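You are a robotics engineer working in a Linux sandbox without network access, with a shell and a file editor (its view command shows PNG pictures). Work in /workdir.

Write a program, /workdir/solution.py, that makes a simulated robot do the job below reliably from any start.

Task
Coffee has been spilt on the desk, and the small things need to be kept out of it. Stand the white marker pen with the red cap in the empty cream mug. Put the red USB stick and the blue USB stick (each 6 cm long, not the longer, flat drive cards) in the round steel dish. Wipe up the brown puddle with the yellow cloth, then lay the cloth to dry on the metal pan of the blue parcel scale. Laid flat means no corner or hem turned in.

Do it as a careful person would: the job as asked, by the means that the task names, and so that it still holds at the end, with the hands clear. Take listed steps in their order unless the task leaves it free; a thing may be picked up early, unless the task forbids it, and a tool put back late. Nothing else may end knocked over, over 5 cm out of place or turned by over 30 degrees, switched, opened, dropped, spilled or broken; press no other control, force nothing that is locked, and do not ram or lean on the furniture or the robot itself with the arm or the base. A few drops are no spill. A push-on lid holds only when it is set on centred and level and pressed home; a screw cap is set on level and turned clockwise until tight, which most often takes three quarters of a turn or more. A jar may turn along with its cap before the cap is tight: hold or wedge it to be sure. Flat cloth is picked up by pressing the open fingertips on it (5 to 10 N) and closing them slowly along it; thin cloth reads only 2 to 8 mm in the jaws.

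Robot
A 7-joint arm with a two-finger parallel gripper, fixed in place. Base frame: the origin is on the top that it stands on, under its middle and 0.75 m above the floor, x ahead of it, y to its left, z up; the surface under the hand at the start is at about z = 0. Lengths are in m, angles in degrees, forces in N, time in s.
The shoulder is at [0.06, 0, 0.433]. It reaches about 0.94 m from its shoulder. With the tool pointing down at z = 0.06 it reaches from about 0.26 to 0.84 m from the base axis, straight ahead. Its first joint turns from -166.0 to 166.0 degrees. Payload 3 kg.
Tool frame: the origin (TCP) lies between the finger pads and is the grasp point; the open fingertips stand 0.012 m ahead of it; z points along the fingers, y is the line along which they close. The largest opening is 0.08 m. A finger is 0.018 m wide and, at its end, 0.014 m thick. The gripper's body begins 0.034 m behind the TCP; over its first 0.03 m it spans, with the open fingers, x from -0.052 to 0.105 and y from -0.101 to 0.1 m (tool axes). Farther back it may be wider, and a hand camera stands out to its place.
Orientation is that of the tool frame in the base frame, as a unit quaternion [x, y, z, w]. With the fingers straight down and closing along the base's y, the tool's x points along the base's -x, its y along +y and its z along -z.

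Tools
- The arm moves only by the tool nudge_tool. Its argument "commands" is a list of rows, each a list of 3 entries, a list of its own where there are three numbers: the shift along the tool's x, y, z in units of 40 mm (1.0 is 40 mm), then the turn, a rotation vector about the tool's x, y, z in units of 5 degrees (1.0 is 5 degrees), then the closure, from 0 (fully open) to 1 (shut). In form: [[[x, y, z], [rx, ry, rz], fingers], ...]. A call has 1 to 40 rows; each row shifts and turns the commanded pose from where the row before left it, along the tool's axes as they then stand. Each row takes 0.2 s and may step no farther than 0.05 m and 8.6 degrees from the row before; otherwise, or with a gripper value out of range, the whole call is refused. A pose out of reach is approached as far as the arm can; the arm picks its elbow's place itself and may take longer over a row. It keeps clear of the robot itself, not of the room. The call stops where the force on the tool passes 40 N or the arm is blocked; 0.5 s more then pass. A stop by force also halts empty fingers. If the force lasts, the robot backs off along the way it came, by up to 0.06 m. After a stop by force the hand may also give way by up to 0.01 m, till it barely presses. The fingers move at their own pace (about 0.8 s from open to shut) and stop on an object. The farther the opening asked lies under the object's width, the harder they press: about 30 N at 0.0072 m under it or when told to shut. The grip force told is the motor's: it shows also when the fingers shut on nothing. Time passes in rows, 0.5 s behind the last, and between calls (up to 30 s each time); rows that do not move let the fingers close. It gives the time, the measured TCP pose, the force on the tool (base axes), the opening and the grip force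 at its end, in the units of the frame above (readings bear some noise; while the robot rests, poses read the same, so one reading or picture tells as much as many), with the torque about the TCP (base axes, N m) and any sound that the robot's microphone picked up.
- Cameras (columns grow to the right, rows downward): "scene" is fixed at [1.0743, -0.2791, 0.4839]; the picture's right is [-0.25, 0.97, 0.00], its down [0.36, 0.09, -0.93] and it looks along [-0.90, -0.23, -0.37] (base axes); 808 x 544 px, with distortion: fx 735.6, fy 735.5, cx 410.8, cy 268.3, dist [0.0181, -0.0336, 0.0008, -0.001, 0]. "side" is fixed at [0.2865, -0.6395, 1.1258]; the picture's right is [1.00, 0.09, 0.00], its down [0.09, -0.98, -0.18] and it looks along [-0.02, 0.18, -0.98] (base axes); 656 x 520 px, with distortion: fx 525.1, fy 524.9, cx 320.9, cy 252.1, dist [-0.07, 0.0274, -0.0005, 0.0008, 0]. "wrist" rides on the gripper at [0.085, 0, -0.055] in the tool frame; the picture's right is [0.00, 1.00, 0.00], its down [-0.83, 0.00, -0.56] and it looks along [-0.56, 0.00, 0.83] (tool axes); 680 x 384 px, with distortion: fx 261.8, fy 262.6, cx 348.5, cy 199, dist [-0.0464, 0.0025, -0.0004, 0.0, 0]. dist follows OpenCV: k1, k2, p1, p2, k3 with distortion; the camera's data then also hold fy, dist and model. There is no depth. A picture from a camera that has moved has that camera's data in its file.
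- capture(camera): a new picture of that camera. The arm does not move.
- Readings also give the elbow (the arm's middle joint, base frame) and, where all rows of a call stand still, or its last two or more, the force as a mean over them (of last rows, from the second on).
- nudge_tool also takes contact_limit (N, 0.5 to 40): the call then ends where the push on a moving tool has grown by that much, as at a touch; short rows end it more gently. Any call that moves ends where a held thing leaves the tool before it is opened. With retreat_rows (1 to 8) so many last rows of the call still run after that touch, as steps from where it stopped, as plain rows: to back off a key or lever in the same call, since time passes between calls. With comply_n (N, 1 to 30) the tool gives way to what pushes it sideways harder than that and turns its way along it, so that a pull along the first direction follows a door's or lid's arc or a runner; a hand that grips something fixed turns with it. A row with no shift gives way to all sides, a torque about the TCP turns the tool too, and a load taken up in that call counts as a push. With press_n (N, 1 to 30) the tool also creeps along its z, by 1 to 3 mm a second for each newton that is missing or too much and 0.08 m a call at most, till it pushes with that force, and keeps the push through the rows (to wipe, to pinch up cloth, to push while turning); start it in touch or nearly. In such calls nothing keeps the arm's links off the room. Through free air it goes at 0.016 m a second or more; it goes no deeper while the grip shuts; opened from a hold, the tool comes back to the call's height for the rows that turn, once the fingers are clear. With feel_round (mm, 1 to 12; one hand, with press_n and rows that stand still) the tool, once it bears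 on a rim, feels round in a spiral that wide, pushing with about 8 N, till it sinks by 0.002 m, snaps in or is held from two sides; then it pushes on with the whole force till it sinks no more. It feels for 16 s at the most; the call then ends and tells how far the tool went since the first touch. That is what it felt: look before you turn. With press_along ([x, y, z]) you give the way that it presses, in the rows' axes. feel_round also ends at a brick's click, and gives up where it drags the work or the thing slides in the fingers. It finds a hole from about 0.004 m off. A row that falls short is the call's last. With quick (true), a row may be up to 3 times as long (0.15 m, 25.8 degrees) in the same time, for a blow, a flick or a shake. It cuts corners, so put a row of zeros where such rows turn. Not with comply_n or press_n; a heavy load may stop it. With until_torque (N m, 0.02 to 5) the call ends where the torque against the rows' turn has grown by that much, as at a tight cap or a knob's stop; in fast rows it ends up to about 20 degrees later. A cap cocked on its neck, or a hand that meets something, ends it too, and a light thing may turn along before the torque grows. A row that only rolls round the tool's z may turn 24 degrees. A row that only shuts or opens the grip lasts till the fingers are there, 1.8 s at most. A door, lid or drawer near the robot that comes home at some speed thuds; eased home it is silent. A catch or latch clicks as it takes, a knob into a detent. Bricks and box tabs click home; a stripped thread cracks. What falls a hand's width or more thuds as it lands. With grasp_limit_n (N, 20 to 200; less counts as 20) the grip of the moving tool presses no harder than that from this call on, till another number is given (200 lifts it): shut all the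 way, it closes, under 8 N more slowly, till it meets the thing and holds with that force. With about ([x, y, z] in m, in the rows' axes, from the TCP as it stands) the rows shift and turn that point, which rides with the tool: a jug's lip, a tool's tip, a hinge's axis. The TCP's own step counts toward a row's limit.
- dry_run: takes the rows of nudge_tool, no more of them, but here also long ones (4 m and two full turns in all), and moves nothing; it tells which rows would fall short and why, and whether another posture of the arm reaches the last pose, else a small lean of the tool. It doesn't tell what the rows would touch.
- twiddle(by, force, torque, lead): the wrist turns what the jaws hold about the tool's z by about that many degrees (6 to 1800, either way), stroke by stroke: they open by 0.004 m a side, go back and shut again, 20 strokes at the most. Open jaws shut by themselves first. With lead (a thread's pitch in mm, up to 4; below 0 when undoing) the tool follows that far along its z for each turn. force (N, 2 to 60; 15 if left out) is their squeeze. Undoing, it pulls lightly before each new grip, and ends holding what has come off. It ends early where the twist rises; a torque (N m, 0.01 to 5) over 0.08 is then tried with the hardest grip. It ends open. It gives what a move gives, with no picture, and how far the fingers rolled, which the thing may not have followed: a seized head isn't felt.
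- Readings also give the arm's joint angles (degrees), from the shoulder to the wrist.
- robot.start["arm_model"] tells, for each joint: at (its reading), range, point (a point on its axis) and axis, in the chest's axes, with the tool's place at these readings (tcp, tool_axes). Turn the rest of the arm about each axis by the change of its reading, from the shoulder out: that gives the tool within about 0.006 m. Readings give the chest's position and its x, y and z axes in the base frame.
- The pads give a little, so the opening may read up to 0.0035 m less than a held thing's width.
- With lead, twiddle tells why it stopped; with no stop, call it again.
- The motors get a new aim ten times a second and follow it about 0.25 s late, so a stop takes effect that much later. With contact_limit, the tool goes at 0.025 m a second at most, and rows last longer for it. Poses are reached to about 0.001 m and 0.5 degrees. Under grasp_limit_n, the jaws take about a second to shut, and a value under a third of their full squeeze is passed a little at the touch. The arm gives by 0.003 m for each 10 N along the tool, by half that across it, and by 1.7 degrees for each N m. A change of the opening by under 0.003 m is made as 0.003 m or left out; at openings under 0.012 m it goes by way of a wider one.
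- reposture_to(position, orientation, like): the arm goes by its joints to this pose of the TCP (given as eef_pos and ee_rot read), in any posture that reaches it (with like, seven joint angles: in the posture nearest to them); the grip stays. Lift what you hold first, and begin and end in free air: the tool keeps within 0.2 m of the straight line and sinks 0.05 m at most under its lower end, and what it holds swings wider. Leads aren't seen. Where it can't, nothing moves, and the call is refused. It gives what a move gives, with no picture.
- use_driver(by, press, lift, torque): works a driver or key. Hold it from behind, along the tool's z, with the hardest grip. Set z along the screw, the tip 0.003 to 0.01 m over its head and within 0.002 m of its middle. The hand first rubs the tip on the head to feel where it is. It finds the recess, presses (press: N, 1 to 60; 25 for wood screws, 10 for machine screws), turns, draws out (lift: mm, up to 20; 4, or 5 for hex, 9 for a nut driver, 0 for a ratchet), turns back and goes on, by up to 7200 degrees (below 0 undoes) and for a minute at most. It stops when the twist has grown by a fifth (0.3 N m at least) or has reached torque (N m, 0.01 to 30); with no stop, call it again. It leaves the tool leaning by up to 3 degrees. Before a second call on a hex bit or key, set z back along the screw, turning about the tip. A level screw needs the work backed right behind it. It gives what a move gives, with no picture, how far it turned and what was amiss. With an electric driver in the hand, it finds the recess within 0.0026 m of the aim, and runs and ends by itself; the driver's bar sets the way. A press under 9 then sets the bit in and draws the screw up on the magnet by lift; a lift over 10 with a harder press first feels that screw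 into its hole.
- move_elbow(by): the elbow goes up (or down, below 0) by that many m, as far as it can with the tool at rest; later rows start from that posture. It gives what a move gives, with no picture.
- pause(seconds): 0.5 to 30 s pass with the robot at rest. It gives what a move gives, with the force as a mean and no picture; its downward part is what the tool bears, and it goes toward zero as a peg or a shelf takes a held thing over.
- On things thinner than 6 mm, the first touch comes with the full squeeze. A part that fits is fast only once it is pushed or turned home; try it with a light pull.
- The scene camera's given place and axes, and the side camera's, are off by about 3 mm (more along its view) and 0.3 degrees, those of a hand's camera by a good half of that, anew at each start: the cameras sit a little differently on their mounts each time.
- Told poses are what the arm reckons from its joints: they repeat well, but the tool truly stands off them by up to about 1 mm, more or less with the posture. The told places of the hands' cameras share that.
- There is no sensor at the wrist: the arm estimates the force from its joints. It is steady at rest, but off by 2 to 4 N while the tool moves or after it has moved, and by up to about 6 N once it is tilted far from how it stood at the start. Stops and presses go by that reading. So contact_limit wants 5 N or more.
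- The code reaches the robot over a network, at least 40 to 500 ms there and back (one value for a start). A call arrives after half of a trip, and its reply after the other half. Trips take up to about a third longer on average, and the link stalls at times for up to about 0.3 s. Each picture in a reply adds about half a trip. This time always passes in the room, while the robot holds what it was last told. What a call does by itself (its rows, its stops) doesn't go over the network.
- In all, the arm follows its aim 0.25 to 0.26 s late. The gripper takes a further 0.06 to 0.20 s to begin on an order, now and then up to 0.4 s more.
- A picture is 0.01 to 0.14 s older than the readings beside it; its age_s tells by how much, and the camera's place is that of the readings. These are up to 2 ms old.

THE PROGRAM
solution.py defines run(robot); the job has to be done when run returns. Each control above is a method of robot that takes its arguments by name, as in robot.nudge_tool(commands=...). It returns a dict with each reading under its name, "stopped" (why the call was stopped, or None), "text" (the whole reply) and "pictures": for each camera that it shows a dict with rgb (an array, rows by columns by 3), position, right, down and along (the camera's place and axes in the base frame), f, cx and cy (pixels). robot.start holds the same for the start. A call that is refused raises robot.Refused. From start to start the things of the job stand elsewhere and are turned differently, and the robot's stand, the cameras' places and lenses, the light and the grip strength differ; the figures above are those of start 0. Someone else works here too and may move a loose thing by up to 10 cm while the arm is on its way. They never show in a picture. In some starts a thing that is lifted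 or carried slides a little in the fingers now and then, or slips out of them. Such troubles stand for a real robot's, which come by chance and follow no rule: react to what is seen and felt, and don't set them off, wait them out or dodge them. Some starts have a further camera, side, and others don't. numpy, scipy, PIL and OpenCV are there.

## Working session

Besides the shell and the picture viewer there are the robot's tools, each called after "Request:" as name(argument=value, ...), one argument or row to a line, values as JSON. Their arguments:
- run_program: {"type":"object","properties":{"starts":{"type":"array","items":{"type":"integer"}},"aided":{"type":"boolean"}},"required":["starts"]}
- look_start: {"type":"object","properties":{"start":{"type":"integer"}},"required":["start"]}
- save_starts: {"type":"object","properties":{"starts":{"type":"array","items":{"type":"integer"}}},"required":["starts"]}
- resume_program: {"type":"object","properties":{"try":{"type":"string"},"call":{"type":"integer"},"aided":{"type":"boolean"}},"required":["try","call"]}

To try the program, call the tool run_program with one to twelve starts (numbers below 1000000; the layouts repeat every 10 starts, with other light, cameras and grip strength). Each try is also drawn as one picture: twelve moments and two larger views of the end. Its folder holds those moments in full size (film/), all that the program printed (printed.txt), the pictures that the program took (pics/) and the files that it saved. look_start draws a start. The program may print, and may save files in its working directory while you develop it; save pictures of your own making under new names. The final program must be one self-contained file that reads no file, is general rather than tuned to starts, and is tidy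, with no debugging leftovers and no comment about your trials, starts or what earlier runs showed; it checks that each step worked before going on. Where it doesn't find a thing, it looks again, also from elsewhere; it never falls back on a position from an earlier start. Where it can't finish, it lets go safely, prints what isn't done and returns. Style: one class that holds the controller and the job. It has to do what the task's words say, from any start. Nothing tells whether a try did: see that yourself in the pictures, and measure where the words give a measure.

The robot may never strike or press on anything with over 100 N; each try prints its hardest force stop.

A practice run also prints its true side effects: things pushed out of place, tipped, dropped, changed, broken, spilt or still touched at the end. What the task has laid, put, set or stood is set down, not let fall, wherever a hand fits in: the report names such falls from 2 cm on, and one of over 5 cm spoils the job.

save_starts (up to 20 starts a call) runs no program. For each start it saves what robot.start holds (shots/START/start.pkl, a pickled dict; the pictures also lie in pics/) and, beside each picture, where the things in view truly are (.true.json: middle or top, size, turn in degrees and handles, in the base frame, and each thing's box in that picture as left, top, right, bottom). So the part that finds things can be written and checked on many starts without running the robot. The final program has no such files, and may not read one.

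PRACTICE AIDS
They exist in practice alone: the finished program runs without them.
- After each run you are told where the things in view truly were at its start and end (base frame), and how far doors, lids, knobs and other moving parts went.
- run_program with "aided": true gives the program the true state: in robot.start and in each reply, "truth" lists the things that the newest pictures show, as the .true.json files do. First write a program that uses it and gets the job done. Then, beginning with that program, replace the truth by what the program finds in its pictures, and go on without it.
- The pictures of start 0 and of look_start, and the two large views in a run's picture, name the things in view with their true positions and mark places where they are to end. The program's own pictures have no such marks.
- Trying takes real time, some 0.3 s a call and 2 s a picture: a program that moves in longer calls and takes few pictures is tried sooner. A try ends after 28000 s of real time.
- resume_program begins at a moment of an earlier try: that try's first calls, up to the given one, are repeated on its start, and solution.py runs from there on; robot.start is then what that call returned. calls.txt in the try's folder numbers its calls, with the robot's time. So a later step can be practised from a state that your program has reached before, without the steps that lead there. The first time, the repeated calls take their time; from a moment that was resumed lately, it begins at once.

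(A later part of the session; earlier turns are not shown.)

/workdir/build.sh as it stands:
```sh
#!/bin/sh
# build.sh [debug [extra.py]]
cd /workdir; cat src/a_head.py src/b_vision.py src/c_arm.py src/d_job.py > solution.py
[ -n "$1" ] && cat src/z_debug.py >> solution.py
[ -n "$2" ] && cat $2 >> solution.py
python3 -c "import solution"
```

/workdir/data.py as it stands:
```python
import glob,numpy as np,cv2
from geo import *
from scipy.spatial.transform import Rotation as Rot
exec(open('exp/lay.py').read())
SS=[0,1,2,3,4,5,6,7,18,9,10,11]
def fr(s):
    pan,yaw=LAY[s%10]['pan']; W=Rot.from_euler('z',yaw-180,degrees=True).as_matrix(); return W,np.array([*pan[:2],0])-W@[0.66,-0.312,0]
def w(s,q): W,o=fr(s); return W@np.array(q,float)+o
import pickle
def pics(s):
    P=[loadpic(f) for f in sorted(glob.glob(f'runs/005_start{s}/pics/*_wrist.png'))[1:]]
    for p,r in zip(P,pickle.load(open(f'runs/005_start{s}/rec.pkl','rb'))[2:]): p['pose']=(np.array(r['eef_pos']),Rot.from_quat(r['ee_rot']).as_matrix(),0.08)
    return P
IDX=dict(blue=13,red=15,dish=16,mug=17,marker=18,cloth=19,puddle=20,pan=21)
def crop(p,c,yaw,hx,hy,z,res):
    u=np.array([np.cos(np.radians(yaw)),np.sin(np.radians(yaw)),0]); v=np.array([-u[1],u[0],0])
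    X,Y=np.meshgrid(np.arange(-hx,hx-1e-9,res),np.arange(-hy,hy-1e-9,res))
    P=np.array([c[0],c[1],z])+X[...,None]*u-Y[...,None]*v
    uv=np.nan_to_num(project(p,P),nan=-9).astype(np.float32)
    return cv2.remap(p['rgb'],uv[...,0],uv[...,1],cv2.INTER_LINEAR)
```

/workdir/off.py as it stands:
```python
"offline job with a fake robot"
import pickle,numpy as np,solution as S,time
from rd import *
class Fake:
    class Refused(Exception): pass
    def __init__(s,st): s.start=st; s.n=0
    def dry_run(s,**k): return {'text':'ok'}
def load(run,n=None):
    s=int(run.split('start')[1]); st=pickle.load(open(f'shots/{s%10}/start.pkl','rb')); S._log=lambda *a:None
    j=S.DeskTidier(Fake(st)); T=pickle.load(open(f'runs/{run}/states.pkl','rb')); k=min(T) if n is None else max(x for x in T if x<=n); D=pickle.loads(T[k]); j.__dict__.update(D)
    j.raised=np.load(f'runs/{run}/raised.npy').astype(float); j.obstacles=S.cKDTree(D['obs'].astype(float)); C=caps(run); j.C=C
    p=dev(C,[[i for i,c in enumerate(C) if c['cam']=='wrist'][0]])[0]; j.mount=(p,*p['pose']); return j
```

```bash
cd /workdir && sed -n 1,470p src/d_job.py
```

```text
# ---------------------------------------------------------------------------------- the job

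STICKS = {"red stick": is_red, "blue stick": is_blue}
FINDERS = {"mug": find_mug, "dish": find_dish, "pan": find_pan}

# Views of the desk: distance from the shoulder, bearing from the cloth's and heading from that
# bearing (both counted towards the back of the desk), height and pitch.
STATIONS = ((0.36, 0, 0, 0.25, 25), (0.58, 2, 0, 0.24, 15), (0.58, 27, 0, 0.22, 15),
            (0.55, 27, 38, 0.24, -12), (0.38, 32, 15, 0.25, 15))
MORE_STATIONS = ((0.32, 55, 0, 0.25, 25), (0.32, -25, 0, 0.25, 28), (0.5, -14, 40, 0.24, 15),
                 (0.66, 14, 50, 0.2, 10))

SHELF = Record(depth=0.25, underside=0.56)        # head room to leave along a wall
WALL_GAP = 0.02                                   # from the desk's edge to a wall behind it
OVER_ALL = 0.18                                   # a TCP this high clears all that is on the desk
TOUCH = 6.0                                       # N
PINCH_INSET, PINCH_GAP = 0.026, 0.028             # where and how the cloth is picked up
DRAG_HEIGHT = 0.088                               # its hem then clears the scale, its tail trails
SLIDE_GAP = 0.05                                  # opening of the fingers that slide it
UNROLL = 0.06                                     # a slide this long draws out what is tucked under
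FLAT = 0.91                                       # least spread of a cloth that lies flat


class DeskTidier:
    """Drives the arm and does the job. A step that goes wrong raises RuntimeError."""

    def __init__(self, robot):
        self.robot = robot
        self.readings = robot.start
        self.arm = arm_model(robot.start)
        self.gap = FULL_GAP          # the opening asked of the fingers
        self.held = None             # what is in the fingers
        self.handled = set()         # all that has been in them
        self.chosen = None           # the last pose of the plan being carried out
        self.failed = []             # those of plans that went wrong
        self.bumps = 0               # how often the arm has run into something
        self.mount = None            # one hand picture with the tool's pose, to place the fingers
        self.gains = {}              # white balance of each camera
        self.panorama = []           # first pictures of the room
        self.overview = []           # pictures of the whole desk
        self.toward = None           # the cloth's bearing at the start
        self.middle = None           # of the part of the desk that the job is on
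        self.back = None             # +1 if the back of the desk lies anticlockwise, else -1
        self.edges, self.walls = [], []
        self.things = {}             # where each thing was last seen
        self.raised = np.zeros((0, 3))
        self.obstacles = None
        self.map_obstacles()

    # ------------------------------------------------------------------------------ moving

    @property
    def pose(self):
        return (np.array(self.readings["eef_pos"]),
                Rotation.from_quat(self.readings["ee_rot"]).as_matrix())

    def rows(self, poses, stride, turn):
        """The rows that take the tool through these poses."""
        rows, last = [], self.pose
        for pose in along(self.arm, [last, *poses], stride, turn):
            twist = Rotation.from_matrix(last[1].T @ pose[1]).as_rotvec(degrees=True)
            rows.append([(last[1].T @ (pose[0] - last[0]) / 0.04).tolist(), (twist / 5).tolist(),
                         1 - self.gap / FULL_GAP])
            last = pose
        return rows

    def send(self, rows, **options):
        """Run rows; tell whether they ended at the touch that contact_limit asks for."""
        for part in (rows[first:first + 40] for first in range(0, len(rows), 40)):
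            self.readings = self.robot.nudge_tool(commands=part, **options)
            stop = self.readings["stopped"]
            if stop and "as much as was asked" in stop:
                return True
            if stop and "left the tool" in stop:
                self.lose()
            if stop:
                self.back_off(part[:int((re.findall(r"row (\d+)", stop) or [1])[0])])
                raise RuntimeError("the arm ran into something")
        return False

    def back_off(self, rows):
        """Undo the last of the rows that ended in a bump."""
        self.bumps += 1
        self.readings = self.robot.nudge_tool(commands=[
            [[-x for x in shift], [-x for x in turn], grip] for shift, turn, grip in rows[:-3:-1]])

    def move(self, *poses, stride=0.04, turn=8.0, **options):
        return self.send(self.rows(poses, stride, turn), **options)

    def travel(self, goal, stride=0.04):
        """Go to a pose over whatever stands in between."""
        self.move(*self.route(self.pose, goal, self.body()), stride=stride)
        if not alike(self.pose, goal, 0.003, 2):
            self.move(goal)
        if not alike(self.pose, goal, 0.008, 4):
            raise RuntimeError("the arm fell short of its goal")
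        self.check_hold()

    def lower(self, goal, expected=0.0):
        """Feel the way to a pose and tell how far short of it a touch stopped the tool.

        The force reading is rough, so a touch earlier than expected has to be felt twice.
        """
        short = np.inf
        for _ in range(6):
            if not self.move(goal, stride=0.004, contact_limit=TOUCH):
                return 0.0
            before, short = short, self.pose[0][2] - goal[0][2]
            if short < expected + 0.002 or before - short < 0.003:
                break
        return short

    def set_gap(self, gap, rows=1, **options):
        openings = np.linspace(min(self.readings["finger_gap"], FULL_GAP), gap, rows + 1)[1:]
        self.gap = gap
        self.send([[[0, 0, 0], [0, 0, 0], float(np.clip(1 - opening / FULL_GAP, 0, 1))]
                   for opening in openings], **options)

    def rise(self, z=OVER_ALL):
        position, rotation = self.pose
        if position[2] < z - 0.005:
            self.move((at_height(position, z), rotation), stride=0.03)

    def raise_elbow(self):
        """The elbow sags sideways as the hand turns; right it where there is room overhead."""
        outward = bearing(self.arm, self.pose[0])
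        sag = abs((self.readings["elbow"] - self.arm.shoulder) @ unit(outward + 90))
        free = all(wall.offset - self.pose[0] @ wall.normal > SHELF.depth + 0.05
                   for wall in self.walls)
        if sag > 0.07 and free:
            try:
                self.readings = self.robot.move_elbow(by=0.15)
            except self.robot.Refused:
                return

    # ------------------------------------------------------------------------------ holding

    def take(self, name, width, balls):
        """Note what the shut fingers hold, if their opening fits its width."""
        if not width[0] < self.readings["finger_gap"] < width[1]:
            raise RuntimeError(f"the fingers did not get the {name}")
        self.held = Record(name=name, width=width, balls=balls, origin=self.pose)
        self.handled.add(name)

    def check_hold(self):
        if self.held and self.readings["finger_gap"] < self.held.width[0]:
            self.lose()

    def lose(self):
        name = self.held.name if self.held else "thing"
        if self.held:
            self.things[name] = Record(centre=at_height(self.pose[0], 0.0))
        self.held = None
        raise RuntimeError(f"the {name} slipped out of the fingers")

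    def release(self, by):
        self.held = None
        self.set_gap(min(self.readings["finger_gap"] + by, FULL_GAP), rows=3)

    def let_go(self):
        """Put back whatever is held, and lift the open hand clear."""
        if self.held and self.held.name == "cloth":
            position, rotation = self.pose
            self.lower((at_height(position, self.surface(position, 0.04) + 0.024), rotation))
        elif self.held:
            origin = self.held.origin
            self.rise(0.24 if self.held.name == "marker" else OVER_ALL)
            below = self.pose[0][2] - placed(self.held.balls, (self.pose[0], origin[1]))[:, 2]
            self.travel(shifted(origin, (0.03 + below.max()) * UP), stride=0.03)
            self.lower(origin, expected=0.006)
        if self.gap < PINCH_GAP:
            self.release(0.02)
        self.rise()

    # ------------------------------------------------------------------------------ planning

    def map_obstacles(self):
        """Gather all that the arm has to keep clear of."""
        lows, highs = np.transpose([STAND.x, STAND.y])
        places = self.raised[:, :2]
        raised = self.raised[((places < lows - 0.015) | (places > highs + 0.015)).any(axis=1)]
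        tall = raised[:, 2] > 0.06
        parts = [slab((0, 0), 0, STAND.x, STAND.y, STAND.top)]
        for name, thing in self.things.items():
            near = np.linalg.norm(raised[:, :2] - thing.centre[:2], axis=1)
            if name == "mug":
                parts.append(ring(thing.centre, MUG_RADIUS, MUG_RIM))
                tall &= near > 0.09
            elif name == "standing marker":
                parts.append(ring(thing.centre, 0.012, MUG_FLOOR + MARKER_LENGTH))
            elif name == "dish":
                parts.append(ring(thing.centre, DISH_RADIUS - 0.002, DISH_RIM))
                raised[near < DISH_RADIUS + 0.012, 2] = 0.0
            elif name == "pan":
                half = np.array(PAN_SIZE) / 2
                parts.append(slab(thing.centre, thing.yaw, (-half[0], half[0] + PANEL_DEPTH),
                                  (-half[1], half[1]), PAN_TOP))
        # The tops of tall things are often thin, dark or out of view.
        raised[tall & (raised[:, 2] > 0), 2] = 0.135
        self.obstacles = cKDTree(columns_under(np.vstack([raised, *parts])))

    def body(self, gap=None, load=None):
        """Balls for the hand and its load, as they are now unless given."""
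        if gap is None:
            gap, load = self.readings["finger_gap"], self.held.balls if self.held else None
        return hand_balls(gap) if load is None else np.vstack([hand_balls(gap), load])

    def clearances(self, balls):
        """How far each ball is from the nearest obstacle, wall or shelf."""
        room = self.obstacles.query(balls[:, :3], distance_upper_bound=0.15)[0]
        for wall in self.walls:
            ahead = wall.offset + WALL_GAP - balls[:, :3] @ wall.normal
            shelf = np.hypot(np.maximum(ahead - SHELF.depth, 0),
                             np.maximum(SHELF.underside - balls[:, 2], 0))
            room = np.minimum(room, np.minimum(ahead, shelf))
        return room - balls[:, 3]

    def crowding(self, balls):
        """A cost that is 0 with 3 cm to spare all round, 9 at a graze and steep beyond."""
        lack = np.maximum(0.03 - self.clearances(balls).min(), 0) / 0.01
        return lack ** 2 + 10 * max(lack - 3, 0)

    def route(self, start, goal, body):
        """The lowest way from one pose to another that keeps the hand and its load clear."""
        def crowding(way):
            poses = along(self.arm, [start, *way], 0.02, 10)
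            return self.crowding(np.vstack([placed(body, pose) for pose in poses]))

        ends = max(self.crowding(placed(body, pose)) for pose in (start, goal))
        low = min(start[0][2], goal[0][2])
        tried = []
        for z in [low, *np.arange(low + 0.03, 0.28, 0.03)]:
            way = [(at_height(p, z), r) for p, r in (start, goal) if p[2] < z - 0.004] + [goal]
            tried.append((crowding(way), way))
            if tried[-1][0] <= ends + 0.5:
                break
        return min(tried, key=lambda entry: entry[0])[1]

    def strain(self, state, poses):
        """The cost of taking the arm from a posture through poses; infinite if it cannot."""
        states = [state]
        for pose in along(self.arm, [state.pose, *poses], 0.07, 16):
            states.append(follow(self.arm, states[-1], pose))
            if states[-1] is None:
                return np.inf
        joints = np.array([each.joints for each in states])
        margin = abs(joints[1:, :, None] - self.arm.limits).min()
        stretch = max(48 - joints[1:, 3].min(), 0)
        return (self.crowding(np.vstack([arm_balls(each) for each in states[1:]]))
                + abs(np.diff(joints, axis=0)).sum() / 400 + max(12 - margin, 0) / 3 + stretch / 4)

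    def choose(self, plans):
        """The best plan that the arm can carry out, shunning those like one that has failed.

        A plan has a cost of its own, the poses to go through, and those among them (tight, each
        with the balls that are then at the tool) at which the hand has to fit in.
        """
        waiting, ready, refused = list(plans), [], 0
        for plan in waiting:
            plan.cost += sum(self.crowding(placed(body, pose)) for pose, body in plan.tight)
            plan.cost += sum(2.0 for pose in self.failed if alike(pose, plan.poses[-1], 0.02, 15))
        waiting.sort(key=lambda plan: -plan.cost)
        start = posture(self.arm, np.array(self.readings["joint angles"]))
        while (waiting or ready) and refused < 30:
            if waiting and (not ready or waiting[-1].cost + 0.5 < ready[-1].cost):
                plan = waiting.pop()
                plan.cost += self.strain(start, plan.poses)
                if np.isfinite(plan.cost):
                    ready = sorted([*ready, plan], key=lambda each: -each.cost)
                continue
            plan = ready.pop()
            if self.in_reach(plan.poses):
                self.chosen = plan.poses[-1]
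                return plan
            refused += 1
        raise RuntimeError("the arm cannot get there")

    def in_reach(self, poses):
        rows = self.rows(poses, 0.3, 25)
        if len(rows) > 40:
            rows = self.rows(poses, 0.6, 60)
        try:
            return "fall short" not in self.robot.dry_run(commands=rows)["text"]
        except self.robot.Refused:
            return False

    # ------------------------------------------------------------------------------ looking

    def snap(self, camera="wrist"):
        """A new picture, with its white-balanced image and the mask of its usable pixels."""
        picture = dict(self.robot.capture(camera=camera)["pictures"][camera])
        if camera not in self.gains:
            self.gains[camera] = grey_gains(picture["rgb"])
        picture["image"] = balanced(picture["rgb"], self.gains[camera])
        picture["clear"] = np.ones(picture["rgb"].shape[:2], bool)
        if camera == "wrist":
            self.mount = self.mount or (picture, *self.pose)
            picture["clear"] = ~finger_mask(*self.mount, self.readings["finger_gap"])
        return picture

    def view_plan(self, pose, base, cost):
        """A plan to take three pictures: from before or behind a pose, from it and from beside it."""
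        toward = bearing(self.arm, pose[0])
        inward = -1 if apart(pose[0], self.arm.shoulder) < 0.3 else 1
        poses = [shifted(pose, -inward * base * unit(toward)), pose,
                 shifted(pose, base * unit(toward - 90 * (self.back or 1)))]
        return Record(cost=cost, poses=poses, tight=[(pose, self.body())])

    def stereo(self, plans):
        """The pictures of the best of the plans for a view; what stands up in them is mapped."""
        pictures = []
        if not self.held:
            self.gap = FULL_GAP
        for pose in self.choose(plans).poses:
            self.move(*self.route(self.pose, pose, self.body()))
            self.check_hold()
            pictures.append(self.snap())
        self.raise_elbow()
        pictures[:2] = pictures[1::-1]
        self.raised = np.vstack([self.raised, raised_points(pictures)])
        self.map_obstacles()
        return pictures

    def get_bearings(self):
        """See in which direction the cloth lies, keeping the arm drawn in until that is known."""
        position = self.pose[0]
        facing = bearing(self.arm, position)
        poses = [None] + [(position, hand(facing + turn)) for turn in (0, 60, -60)]
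        poses += [(at_height(self.arm.shoulder, 0.34) + 0.27 * unit(facing + swing), hand(facing + swing))
                  for swing in (0, 40, 0, -40, 0)]
        self.panorama, seen = [], []
        for pose in poses:
            if pose:
                self.move(pose)
            for camera in ("wrist",) if pose else self.robot.start["pictures"]:
                self.panorama.append(self.snap(camera))
                seen.append(find_cloth(self.panorama[-1:], square(self.arm.shoulder, 0.85, 0.004),
                                       colour=is_lemon))
            cloth = min(filter(None, seen), key=lambda each: each.misfit, default=None)
            if cloth and cloth.misfit < 0.03 + 0.01 * len(seen):
                self.toward = bearing(self.arm, cloth.centre)
                self.middle = self.arm.shoulder + 0.4 * unit(self.toward)
                return
        raise RuntimeError("the cloth is nowhere to be seen")

    def survey(self, stations=STATIONS):
        """Look the desk over, and note its edges and the large things on it."""
        if self.toward is None:
            self.get_bearings()
        self.rise()
        pictures = []
        for reach, swing, turn, z, pitch in stations:
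            plans = []
            for less, down in product((0, 8, 16), (0, 0.03)):
                toward = self.toward + (swing - less) * (self.back or 0)
                pose = (at_height(self.arm.shoulder, z - down) + reach * unit(toward),
                        hand(toward + turn * (self.back or 0), pitch))
                plans.append(self.view_plan(pose, 0.05, less / 2 + 60 * down))
            pictures += self.stereo(plans)[1:]
            self.overview = pictures
            if self.back is None:
                self.find_back(pictures + self.panorama)
            if not self.things:
                self.find_walls(pictures + self.panorama)
        for name in ("mug", "dish", "pan"):
            thing = self.measure(name, pictures, square(self.middle, 0.7, 0.0025))
            if thing and not self.is_known(name, thing):
                self.note(name, thing)

    def find_back(self, pictures):
        """See to which side of the first view the greater part of the desk lies."""
        grid = square(self.middle, 0.6, 0.005)
        beige, count = colour_share(pictures, is_beige, grid, 0.0)
        desk = np.where(count > 0, 0.5 - beige, 0.0)
        self.back = max((-1, 1), key=lambda side: sample(desk, grid, slab(
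            self.middle, self.toward, (-0.1, 0.25), (0.1 * side, 0.45 * side), 0.0)).sum())

    def find_walls(self, pictures):
        """Take there to be a wall behind the back edge of the desk."""
        self.edges = desk_edges(pictures, square(self.middle, 0.8, 0.003))
        rear = unit(self.toward + 90 * self.back)
        self.walls = [edge for edge in self.edges if edge.normal @ rear > 0.7]

    def overhang(self, points):
        """The share of points that lie beyond the desk."""
        return sum((np.asarray(points) @ edge.normal > edge.offset).mean() for edge in self.edges)

    def is_known(self, name, thing):
        return name in self.things and apart(self.things[name].centre, thing.centre) < 0.012

    def note(self, name, thing):
        """Record where a thing is; if it has moved, forget what was mapped at its old place."""
        old = self.things.get(name)
        extent = {"mug": 0.085, "dish": 0.085, "pan": 0.15}.get(name)
        if old and extent and apart(old.centre, thing.centre) > 0.015:
            stale = np.linalg.norm(self.raised[:, :2] - old.centre[:2], axis=1) < extent
            self.raised = self.raised[~stale]
        self.things[name] = thing
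        self.map_obstacles()

    def look_at(self, point, distance=0.25, slant=12):
        """Stereo pictures of a place, seen about that many degrees off the vertical."""
        self.rise(OVER_ALL - 0.05)
        plans = []
        for turn, (pitch, off) in product((0, -35, 35, 70, -70, 120), (
                (32, -18), (27, -8), (20, 4), (12, 12), (5, 22), (-5, 34))):
            yaw = bearing(self.arm, point) + turn
            rotation = hand(yaw, pitch)
            lens = rotation @ self.mount[2].T @ (self.mount[0]["position"] - self.mount[1])
            height = max(distance, OVER_ALL + lens[2] - point[2])
            eye = point + height * (UP - np.tan(np.radians(off)) * unit(yaw))
            plans.append(self.view_plan((eye - lens, rotation), 0.04,
                                        abs(turn) / 50 + abs(off - slant) / 12))
        pictures = self.stereo(plans)
        for name in ("mug", "dish"):
            thing = FINDERS[name](pictures, square(point, 0.25, 0.002))
            if thing and thing.score > 0.5 and not self.is_known(name, thing):
                self.note(name, thing)
        return pictures

    def sightings(self, name, picture, grid, lift=0.0):
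        """The marker or a stick in one picture, taken to lie that far above the desk."""
        if name == "marker":
            return find_markers(picture, grid, lift + MARKER_RADIUS)
        return find_sticks(picture, STICKS[name], grid, lift + STICK_HEIGHT / 2)

    def measure(self, name, pictures, grid):
        """A thing as the pictures show it, or None."""
        if name in FINDERS:
            return FINDERS[name](pictures, grid)
        if name == "cloth":
            cloth = find_cloth(pictures, grid)
            if cloth and self.on_pan(cloth):
                return find_cloth(pictures, grid, PAN_TOP + CLOTH_THICK)
            return cloth
        best = None
        for lift in (0.0, DISH_FLOOR, PANEL_TOP, PAN_TOP, DISH_RIM, MUG_RIM):
            seen = [self.sightings(name, picture, grid, lift) for picture in pictures]
            for one, other in combinations(seen, 2):
                for a, b in product(one, other):
                    slip = apart(a.centre, b.centre)
                    misfit = 3 * slip + (a.misfit + b.misfit) / 2 + 0.003 * (lift > 0)
                    if (a.whole and b.whole and slip < 0.004 and lift in self.rests_at(a.centre)
                            and (best is None or misfit < best.misfit)):
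                        best = Record(centre=(a.centre + b.centre) / 2, yaw=a.yaw, lift=lift,
                                      misfit=misfit)
        return best if best and best.misfit < (0.03 if name == "marker" else 0.016) else None

    def rests_at(self, place):
        """The heights at which a small thing might lie at a place."""
        heights = [float(self.surface(place, margin)) for margin in (-0.008, 0.0)]
        for name, radius, tops in (("dish", DISH_RADIUS, (DISH_FLOOR, PAN_TOP, DISH_RIM)),
                                   ("mug", MUG_RADIUS, (MUG_RIM,))):
            if name in self.things and apart(place, self.things[name].centre) < radius:
                return tops
        return heights

    def surface(self, points, margin=0.0):
        """The height of the desk or the scale at points, the scale being wider by a margin."""
        points = np.asarray(points)[..., :2]
        if "pan" not in self.things:
            return np.zeros(points.shape[:-1])
        pan = self.things["pan"]
        ahead, across = ((points - pan.centre[:2]) @ unit(pan.yaw + turn)[:2] for turn in (0, 90))
        length, width = np.array(PAN_SIZE) / 2 + margin
        return (abs(across) < width) * np.maximum(
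            PAN_TOP * (abs(ahead) < length),
            PANEL_TOP * (abs(ahead - PANEL_DEPTH / 2) < length + PANEL_DEPTH / 2))
```

```bash
cd /workdir && sed -n 471,930p src/d_job.py
```

```text
    def on_pan(self, cloth):
        return (self.surface(cloth.points) == PAN_TOP).mean() > 0.25

    def guesses(self, name):
        """Places where the pictures of the whole desk suggest that a thing is."""
        grid = square(self.middle, 0.6, 0.002)
        if name != "marker" and name not in STICKS:
            found = [self.measure(name, self.overview, grid)]
        else:
            found = agree([thing for picture in self.overview
                           for thing in self.sightings(name, picture, grid)])
            if name == "marker":
                found += agree([cap for picture in self.overview
                                for cap in find_sticks(picture, is_red, grid)])
            # A patch of colour on a tall thing is not something that lies on the desk.
            found.sort(key=lambda thing: self.obstacles.query(at_height(thing.centre, 0.12))[0] < 0.024)
        return [thing.centre for thing in found
                if thing and apart(thing.centre, self.arm.shoulder) < 0.9][:3]

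    def places_to_look(self, name):
        if name in self.things:
            yield self.things[name].centre
        else:
            yield from self.guesses(name)
        for stations in (STATIONS, MORE_STATIONS):
            self.survey(stations)
            yield from self.guesses(name)

    def locate(self, name):
        """Find a thing and measure it from close by."""
        for place in self.places_to_look(name):
            for _ in range(3):
                pictures = self.look_at(place, 0.2 if name == "mug" else 0.25)
                thing = self.measure(name, pictures, square(place, 0.24, 0.0012))
                if thing is None:
                    self.failed.append(self.chosen)
                    break
                self.note(name, thing)
                if apart(thing.centre, place) < (0.015 if name == "mug" else 0.06):
                    return thing
                place = thing.centre
        raise RuntimeError(f"the {name} is nowhere to be seen")

    def recheck(self, name):
        """Look once more at the mug, the dish or the pan; tell how far it is from where it was."""
        before = self.things[name].centre
        picture = self.snap()
        thing = self.measure(name, [picture], square(before, 0.2, 0.0015))
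        if thing and self.is_known(name, thing):
            self.note(name, thing)
            return thing.centre - before, picture
        return None, picture

    # ------------------------------------------------------------------------------ picking up

    def still_there(self, name):
        """Look once more from just above the marker or a stick; tell how far off it lies."""
        thing = self.things[name]
        picture, grid = self.snap(), square(thing.centre, 0.1, 0.0007)
        seen = self.sightings(name, picture, grid, thing.lift)
        for sighting in seen:
            if (apart(sighting.centre, thing.centre) < 0.01
                    and abs(wrap(sighting.yaw - thing.yaw, 180)) < 8):
                return at_height(sighting.centre - thing.centre, 0.0) * sighting.whole
        if name == "marker" and not seen:
            # Seen end on, the barrel hides the plug.
            cap = thing.centre + MARKER_CAP_AT * unit(thing.yaw)
            for red in colour_blobs(picture, is_red, grid, cap[2], 400e-6):
                if apart(red.centre, cap) < 0.012:
                    return (red.centre - cap) @ unit(thing.yaw + 90) * unit(thing.yaw + 90)
        self.chosen = None
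        raise RuntimeError(f"the {name} is not where it was")

    def pick(self, name, plan):
        """Carry out a grasp and lift the thing a little."""
        self.gap = plan.gap
        self.travel(plan.above)
        if self.lower(plan.near) > 0.004:
            raise RuntimeError(f"the hand met something on its way to the {name}")
        if self.lower(shifted(plan.grasp, self.still_there(name))) > 0.005:
            raise RuntimeError(f"the hand met something on its way to the {name}")
        self.set_gap(0.0)
        self.take(name, plan.width, plan.load)
        self.move(plan.near, plan.above, stride=0.02)
        self.check_hold()

    # ------------------------------------------------------------------------------ the marker

    def marker_grasps(self, marker):
        """Slanted grasps near either end, from which the marker can be swung upright."""
        for end, reds in ((180, (MARKER_PLUG, MARKER_CAP)), (0, (MARKER_CAP, MARKER_PLUG))):
            outward = unit(marker.yaw + end)
            tip = marker.centre + MARKER_LENGTH / 2 * outward
            for (yaw, pitch, cost), inset in product(
                    ((180, 32, 0.0), (180, 22, 1.5), (180, 14, 4.0), (0, -14, 6.0)), (0.024, 0.03)):
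                plan = grasp_plan(tip - (MARKER_LENGTH - inset) * outward, marker.lift,
                                  marker.yaw + end + yaw, pitch, 0.042)
                plan.cost = cost + (end == 0) + (inset > 0.024)
                position, rotation = plan.grasp
                plan.grip = Record(tip=rotation.T @ (tip - position), axis=rotation.T @ outward,
                                   reds=reds)
                plan.width, plan.load = (0.012, 0.026), marker_balls(plan.grip)
                yield plan

    def marker_stands(self, grip):
        """Ways to stand the held marker in the mug, each with a pose that shows the mug first."""
        mug = self.things["mug"]
        upright = -np.degrees(np.arctan2(grip.axis[0], grip.axis[2]))
        halfway = at_height(mug.centre, (MUG_RIM + MUG_FLOOR) / 2)
        for lean, yaw, side in product((8, 15), range(0, 360, 20), (-90, 90)):
            rotation = hand(yaw, upright - lean * np.sign(upright))
            down = rotation @ grip.axis
            foot = halfway + down * (MUG_FLOOR - halfway[2]) / down[2]
            stand = (foot - rotation @ grip.tip, rotation)
            over = (at_height(mug.centre, MUG_RIM + 0.025) - rotation @ grip.tip, rotation)
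            retreat = np.interp(upright, (-75, -20), (0.15, 0.0))
            peek = shifted(over, 0.055 * unit(yaw + side) - retreat * unit(yaw))
            away = shifted(stand, 0.02 * UP - 0.06 * rotation[:, 2])
            yield Record(cost=lean / 10, peek=peek, over=over, stand=stand, away=away,
                         poses=[peek, over, stand, away],
                         tight=[(peek, self.body()), (stand, hand_balls(0.04)[4:])])

    def bring_marker(self, grip):
        """Carry the marker to the mug, allowing for either of them having moved on the way."""
        for _ in range(4):
            self.held.balls = marker_balls(grip)
            plan = self.choose(self.marker_stands(grip))
            self.travel(plan.peek, stride=0.03)
            shift, picture = self.recheck("mug")
            now = marker_in_hand(picture, self.pose, grip)
            if np.linalg.norm(now.tip - grip.tip) > 0.012:
                grip = now
            elif shift is not None:
                return [shifted(pose, shift / 2) for pose in (plan.over, plan.stand, plan.away)]
            if shift is None:
                self.failed.append(self.chosen)
                self.locate("mug")
        raise RuntimeError("the marker could not be lined up with the mug")

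    def stand_marker(self):
        if "marker" in self.handled and self.marker_in_mug():
            return
        self.locate("mug")
        grasp = self.choose(self.marker_grasps(self.locate("marker")))
        self.pick("marker", grasp)
        for _ in range(3):
            over, stand, away = self.bring_marker(grasp.grip)
            self.travel(over, stride=0.03)
            short = self.lower(shifted(stand, -0.014 * UP), expected=0.022)
            if short < 0.045 and mug_in_view(self.snap(), self.things["mug"].centre):
                break
            self.failed.append(self.chosen)
            self.move(shifted(over, 0.01 * UP), stride=0.02)
        else:
            raise RuntimeError("the marker did not go into the mug")
        self.move(shifted(self.pose, 0.002 * UP))
        self.release(0.022)
        self.move(away, stride=0.012)
        self.rise(0.2)
        if not self.marker_in_mug():
            raise RuntimeError("the marker is not in the mug")

    def marker_in_mug(self):
        """Whether a red end stands out of the mug, and the marker does not lie across its rim."""
        pictures = self.look_at(self.things["mug"].centre, 0.2)
        centre = self.things["mug"].centre
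        top = common_patch(pictures, is_red, centre, 0.062, np.arange(0.1, 0.15, 0.008))
        lying = self.measure("marker", pictures, square(centre, 0.2, 0.0012))
        if lying:
            self.note("marker", lying)
        elif top:
            self.note("standing marker", top)
        return top is not None and lying is None

    # ------------------------------------------------------------------------------ the sticks

    def stick_grasps(self, stick):
        """Grasps across the stick; askew or end to end where the hand has no room for those."""
        ways = ((0, 0.036, 0), (-18, 0.042, 2), (18, 0.042, 2), (-34, 0.05, 6), (34, 0.05, 6),
                (90, FULL_GAP, 20))
        for (skew, gap, cost), pitch, half in product(ways, (0, -12, 12, 24), (0, 180)):
            yaw = stick.yaw + skew + half
            plan = grasp_plan(stick.centre, stick.lift, yaw, pitch, gap)
            plan.cost = cost + (pitch / 12) ** 2
            plan.width = (0.04, 0.064) if skew == 90 else (0.005, 0.026)
            lengthwise = plan.grasp[1].T @ unit(yaw - 90 * (skew == 90))
            plan.load = np.array([np.r_[out * (STICK_REACH - 0.009) * lengthwise + 0.008 * UP, 0.009]
                                  for out in np.linspace(-1, 1, 5)])
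            yield plan

    def stick_rests(self, grasp):
        """Ways to lay the held stick to one side of the dish, clear of one that is there."""
        dish = self.things["dish"]
        others = [slab(thing.centre, thing.yaw, (-STICK_REACH, STICK_REACH), (-0.009, 0.009), 0)
                  for name, thing in self.things.items() if name.startswith("stowed")]
        body = self.body(self.readings["finger_gap"] + 0.01, grasp.load)
        for yaw, pitch, side in product(range(0, 360, 15), {0, grasp.pitch / 2, grasp.pitch},
                                        (-115, -90, -65, 65, 90, 115)):
            rotation = hand(yaw, pitch)
            stick = placed(grasp.load, (0 * UP, rotation))
            offset = 0.023 * unit(heading(stick[-1] - stick[0]) + side) - stick[2, :3]
            z = DISH_FLOOR + STICK_HEIGHT / 2 + 0.002 - stick[:, 2].min()
            rest = (at_height(dish.centre + offset, z), rotation)
            cost = abs(grasp.pitch - pitch) / 12 + 3 * abs(unit(side)[0])
            if others:
                low = placed(np.vstack([body[[0, 2]], grasp.load]), rest)
                room = cKDTree(np.vstack(others)[:, :2]).query(low[:, :2])[0].min() - 0.009
                cost += max(0.008 - room, 0) / 0.0015
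            over = shifted(rest, 0.055 * UP)
            yield Record(cost=cost, rest=rest, over=over, poses=[over, rest], tight=[(rest, body)])

    def stow_stick(self, name):
        if "dish" not in self.things:
            self.locate("dish")
        if name in self.handled and self.stick_in_dish(name):
            return
        grasp = self.choose(self.stick_grasps(self.locate(name)))
        self.pick(name, grasp)
        for leeway in (0.006, 0.006, 0.014, 0.014):
            plan = self.choose(self.stick_rests(grasp))
            self.travel(plan.over, stride=0.03)
            shift, _ = self.recheck("dish")
            if shift is None:
                self.failed.append(self.chosen)
                self.locate("dish")
                continue
            if self.lower(shifted(plan.rest, shift - 0.008 * UP), expected=0.011) < 0.008 + leeway:
                break
            self.failed.append(self.chosen)
            self.move(plan.over, stride=0.02)
        else:
            raise RuntimeError(f"the {name} did not get down into the dish")
        self.move(shifted(self.pose, 0.001 * UP))
        self.release(0.01)
        self.move(shifted(plan.over, shift), stride=0.02)
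        if not self.stick_in_dish(name):
            raise RuntimeError(f"the {name} is not in the dish")

    def stick_in_dish(self, name):
        pictures = self.look_at(self.things["dish"].centre)
        patch = common_patch(pictures, STICKS[name], self.things["dish"].centre, 0.064,
                             [DISH_FLOOR + STICK_HEIGHT])
        if patch is None or patch.area < 300e-6:
            return False
        self.note("stowed " + name, patch)
        return True

    # ------------------------------------------------------------------------------ the cloth

    def footing(self, poses, gap):
        """The height of the one surface, desk or pan, that is under both fingers at all the poses.

        None if there is a step or the panel with its keys.
        """
        fingers = [position + side * (gap / 2 + 0.007) * rotation[:, 1]
                   for position, rotation in poses for side in (-1, 1)]
        if (self.surface(fingers, -0.004) == PAN_TOP).all():
            return PAN_TOP
        return None if self.surface(fingers, 0.012).any() or self.overhang(fingers) else 0.0

    def slides(self, cloth, middle, goal, turn):
        """Ways to slide the cloth's middle to a goal and turn it, drawing it by its leading part."""
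        lead = heading(goal - middle)
        body = hand_balls(SLIDE_GAP)[4:]
        for ahead, skew in product((0.05, 0.035, 0.015, 0.0), range(0, 360, 15)):
            grip = middle + ahead * unit(lead)
            finger = (SLIDE_GAP / 2 + 0.007) * unit(lead + skew + 90)
            way = [(grip, lead + skew), (goal + ahead * unit(lead + turn), lead + skew + turn)]
            z = self.footing([(point, hand(yaw)) for point, yaw in way], SLIDE_GAP)
            if z is None or min(depth_inside(cloth, grip + side * finger) for side in (-1, 1)) < 0.014:
                continue
            for pitch in (0, -10, 10):
                start, end = ((at_height(point, z + CLOTH_THICK + FINGERTIP), hand(yaw, pitch))
                              for point, yaw in way)
                above = shifted(start, 0.04 * UP)
                yield Record(cost=1.5 * abs(unit(skew)[1]) + abs(pitch) / 6 + 80 * (0.05 - ahead),
                             above=above, start=start, end=end, poses=[above, start, end],
                             tight=[(start, body), (end, body)])

    def touch_cloth(self, plan, gap):
        self.gap = gap
        self.travel(plan.above)
        if self.lower(shifted(plan.start, -0.01 * UP), expected=0.014) > 0.024:
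            raise RuntimeError("the hand met something on its way to the cloth")

    def slide_cloth(self, cloth, middle, goal, turn=0.0):
        """Press the open fingertips on the cloth and draw it along."""
        plan = self.choose(self.slides(cloth, middle, goal, turn))
        self.touch_cloth(plan, SLIDE_GAP)
        self.move((at_height(plan.end[0], self.pose[0][2]), plan.end[1]), stride=0.008, turn=3.0,
                  press_n=6)
        self.things["cloth"] = Record(centre=goal)
        self.move(shifted(self.pose, 0.05 * UP), stride=0.02)

    def drags(self, cloth, lead, goal):
        """Ways to pinch the hem that faces a heading and drag the cloth's middle to a goal."""
        outward = lead + wrap(cloth.yaw - lead, 90)
        line = cloth_middle(cloth) + np.arange(0, 0.1, 0.001)[:, None] * unit(outward)
        hem = max(line, key=lambda point: (depth_inside(cloth, point) > 0, point @ unit(outward)))
        body = hand_balls(PINCH_GAP)[4:]
        for more, side, pitch, less in product((0, 0.012, 0.024), (-90, 90), (0, -8, 8, -16, 16),
                                               (0, 0.015)):
            grip = (hem - (PINCH_INSET + more) * unit(outward), hand(outward + side, pitch / 2))
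            z = self.footing([grip], PINCH_GAP)
            if z is None:
                continue
            start = (at_height(grip[0], z + CLOTH_THICK + FINGERTIP), grip[1])
            spot = goal + (0.042 - less) * unit(lead)
            path = [(at_height(grip[0], DRAG_HEIGHT), hand(outward + side, pitch))]
            path += [(at_height(spot, height), hand(lead + side, pitch))
                     for height in (DRAG_HEIGHT, goal[2] + 0.024)]
            above = shifted(start, 0.04 * UP)
            swept = np.vstack([placed(body, pose) for pose in along(self.arm, path, 0.02, 10)])
            yield Record(cost=abs(pitch) / 8 + 200 * more + 130 * less + self.crowding(swept),
                         above=above, start=start, path=path, poses=[above, start, *path],
                         tight=[(start, body)])

    def drag_cloth(self, cloth, lead, goal):
        """Lift one hem and drag the cloth by it; its tail trails, which keeps it from furling."""
        plan = self.choose(self.drags(cloth, lead, goal))
        self.touch_cloth(plan, PINCH_GAP)
        self.set_gap(PINCH_GAP, rows=2, press_n=7)
        self.set_gap(0.0, rows=8, press_n=7)
        self.set_gap(0.0, rows=2)
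        self.take("cloth", (0.001, 0.02), None)
        self.move(*plan.path, stride=0.015)
        self.check_hold()
        self.release(PINCH_GAP)
        self.things["cloth"] = Record(centre=goal - UNROLL / 2 * unit(lead))
        self.move(shifted(self.pose, 0.05 * UP), stride=0.015)

    def stains_at(self, place, least_area):
        """The brown patches about a place on the desk, and the pictures that show them."""
        pictures = self.look_at(place, slant=22)
        cloth = find_cloth(pictures, square(place, 0.3, 0.002))
        return [stain for stain in find_stains(pictures, square(place, 0.1, 0.001), least_area)
                if not self.overhang([stain.centre]) and apart(stain.centre, place) < 0.07
                and not (cloth and depth_inside(cloth, stain.centre) > -0.008)]

    def find_puddle(self):
        for stations in (None, STATIONS, MORE_STATIONS):
            if stations:
                self.survey(stations)
            stains = find_stains(self.overview, square(self.middle, 0.6, 0.002), 200e-6)
            stains.sort(key=lambda stain: self.overhang([stain.centre]))
            for stain in stains[:3]:
                close = self.stains_at(stain.centre, 200e-6)
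                if close:
                    return close[0]
        raise RuntimeError("the puddle is nowhere to be seen")

    def wipe_puddle(self):
        """Draw the cloth over the puddle and off it again until nothing of it shows."""
        if "puddle" not in self.things:
            self.things["puddle"] = self.find_puddle()
        stain = puddle = self.things["puddle"]
        pan = self.locate("pan")
        for _ in range(4):
            cloth = self.locate("cloth")
            ahead = unit(pan.yaw + 90 * round((heading(stain.centre - cloth.centre) - pan.yaw) / 90))
            far = ((stain.points - stain.centre[:2]) @ ahead[:2]).max()
            self.slide_cloth(cloth, cloth.centre, stain.centre + (far - 0.05) * ahead,
                             wrap(pan.yaw - cloth.yaw, 90))
            cloth = self.locate("cloth")
            near = ((puddle.points - cloth.centre[:2]) @ ahead[:2]).min()
            self.slide_cloth(cloth, cloth.centre,
                             cloth.centre + (near - CLOTH_SIDE / 2 - 0.012) * ahead)
            left = self.stains_at(puddle.centre, 30e-6)
            if not left:
                return
            stain = left[0]
        raise RuntimeError("some of the puddle is left")

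    def spread_cloth(self, cloth, goal, leeway):
        """Slide the cloth to a goal, square to the pan; tell whether it then lies flat.

        A corner or a hem that is tucked under unrolls as the cloth is drawn away from it.
        """
        on_pan = self.on_pan(cloth)
        for left in range(6, -1, -1):
            middle = cloth_middle(cloth, goal if on_pan else None)
            off, turn = apart(middle, goal), wrap(self.things["pan"].yaw - cloth.yaw, 90)
            if cloth.spread > FLAT and off < leeway and abs(turn) < 4:
                return True
            if cloth.spread <= FLAT and off < 0.015 and abs(turn) < 12:
                if left < 2:
                    break
                self.slide_cloth(cloth, middle, goal - UNROLL * unit(fold_side(cloth, middle)))
            elif left:
                self.slide_cloth(cloth, middle, goal, turn)
            cloth = self.locate("cloth")
        return False

    def lay_cloth(self):
        """Drag the cloth over the panel and past the pan's far edge, and draw it back from there."""
        cloth = self.locate("cloth")
        pan = self.things["pan"] if self.surface(cloth.points).any() else self.locate("pan")
        before = at_height(pan.centre, 0.0) + unit(pan.yaw) * (
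            PAN_SIZE[0] / 2 + PANEL_DEPTH + UNROLL + CLOTH_SIDE / 2)
        if self.on_pan(cloth):
            if self.spread_cloth(cloth, pan.centre, 0.007):
                return
            self.drag_cloth(self.things["cloth"], pan.yaw, before + UNROLL * unit(pan.yaw))
            cloth = self.locate("cloth")
        self.spread_cloth(cloth, before, 0.012)
        self.drag_cloth(self.things["cloth"], pan.yaw + 180, pan.centre - UNROLL * unit(pan.yaw))
        cloth = self.locate("cloth")
        if not (self.on_pan(cloth) and self.spread_cloth(cloth, pan.centre, 0.007)):
            self.chosen = None
            raise RuntimeError("the cloth does not lie flat on the pan")

    # ------------------------------------------------------------------------------ the whole

    def attempt(self, step, *arguments):
        """Do a step, beginning it again after each trouble; tell whether it worked."""
        for _ in range(6):
            if self.bumps >= 3:
                break
            try:
                step(*arguments)
                return True
            except (RuntimeError, self.robot.Refused) as trouble:
                print(f"Trouble: {trouble}.")
            if self.chosen is not None:
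                self.failed.append(self.chosen)
            self.recover()
        return False

    def recover(self):
        for _ in range(2):
            try:
                self.let_go()
                return
            except (RuntimeError, self.robot.Refused) as trouble:
                print(f"Trouble in letting go: {trouble}.")

    def run(self):
        steps = [("look the desk over", self.survey),
                 ("stand the marker in the mug", self.stand_marker),
                 ("put the red USB stick in the dish", self.stow_stick, "red stick"),
                 ("put the blue USB stick in the dish", self.stow_stick, "blue stick"),
                 ("wipe up the puddle", self.wipe_puddle),
                 ("lay the cloth flat on the scale", self.lay_cloth)]
        undone = [text for text, *step in steps if not self.attempt(*step)]
        print("Not done: " + "; ".join(undone) + "." if undone else "The job is done.")


def run(robot):
    DeskTidier(robot).run()
```

```bash
cd /workdir && python3 - <<'E'
s=open('off.py').read()
s=s.replace("S._log=lambda *a:None","S._log=lambda *a:None; S._pk=type('X',(),{'dumps':staticmethod(lambda x:b'')})")
open('off.py','w').write(s)
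E
./build.sh debug && time python3 t5.py
```

```text
008_start0 [[154,-170,9],[238,-571,4],[198,-181,4]]
[156,-171,9] -15.0 view <[235,-209,180] y-25 t26> 2.7 grasp <[203,-183,16] y-15 t31> 6.4 [-27  39 -14 155 -15  16 -10] stand <[260,-444,123] y-220 t-50> 2.2
[156,-171,9] 15.0 view <[235,-209,180] y-25 t26> 2.7 grasp <[203,-159,16] y14 t31> 16.3 [-12  42 -23 157 -53  10   7] stand <[260,-444,123] y-220 t-50> 2.4
[156,-171,9] 45.0 view <[235,-209,180] y-25 t26> 2.7 grasp <[123,-204,16] y-135 t22> 10.6 [-64  39  -4 154  98  23 -33] stand <[264,-447,121] y-40 t-60> 3.5
[156,-171,9] 75.0 view <[235,-209,180] y-25 t26> 2.7 grasp <[146,-210,16] y-105 t22> 13.0 [-63  39   2 154  73  14 -31] stand <[269,-451,113] y-40 t-52> 3.7
[156,-171,9] 105.0 view <[235,-209,180] y-25 t26> 2.7 grasp <[168,-218,16] y-75 t31> 8.1 [-49  39  -9 150  35  27 -18] stand <[264,-446,123] y-19 t-50> 1.9
[156,-171,9] 135.0 view <[235,-209,180] y-25 t26> 2.7 grasp <[190,-205,16] y-45 t31> 18.2 [-39  39 -10 151  12  22 -16] stand <[264,-446,123] y-19 t-50> 2.2
008_start4 [[261,51,9],[496,-210,4],[305,57,4]]
[264,51,9] 5.0 view <[349,72,180] y14 t26> 1.8 grasp <[310,55,16] y4 t22> 2.1 [ 20  38  -1 154  33  11 -19] stand <[477,93,121] y-260 t-60> 2.5
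[264,51,9] 35.0 view <[349,72,180] y14 t26> 1.8 grasp <[301,77,15] y35 t13> 6.4 [ 27  39  -3 160  10  -5 -20] stand <[476,87,119] y-120 t-68> 4.8
[264,51,9] 65.0 view <[349,72,180] y14 t26> 1.8 grasp <[284,93,16] y65 t22> 3.7 [ 48  40 -17 159 -22   2 -10] stand <[476,88,121] y-120 t-60> 2.6
[264,51,9] 95.0 view <[349,72,180] y14 t26> 1.8 grasp <[268,3,16] y-85 t31> 4.7 [  9  40 -13 155 102  41 -24] stand <[477,92,123] y-260 t-50> 2.3
[264,51,9] 125.0 view <[349,72,180] y14 t26> 1.8 grasp <[292,12,16] y-55 t31> 1.8 [ 11  39  -9 151  75  34 -21] stand <[477,92,123] y-260 t-50> 1.7
[264,51,9] 155.0 view <[349,72,180] y14 t26> 1.8 grasp <[306,31,16] y-24 t22> 3.9 [ 12  38   1 152  61  15 -24] stand <[477,93,121] y-260 t-60> 2.4
[[-164.  164.]
 [ -99.   99.]
 [-164.  164.]
 [   6.  174.]
 [-164.  164.]
 [ -33.  179.]
 [-209.  119.]]
real	0m14.178s
user	0m13.916s
sys	0m0.568s
```

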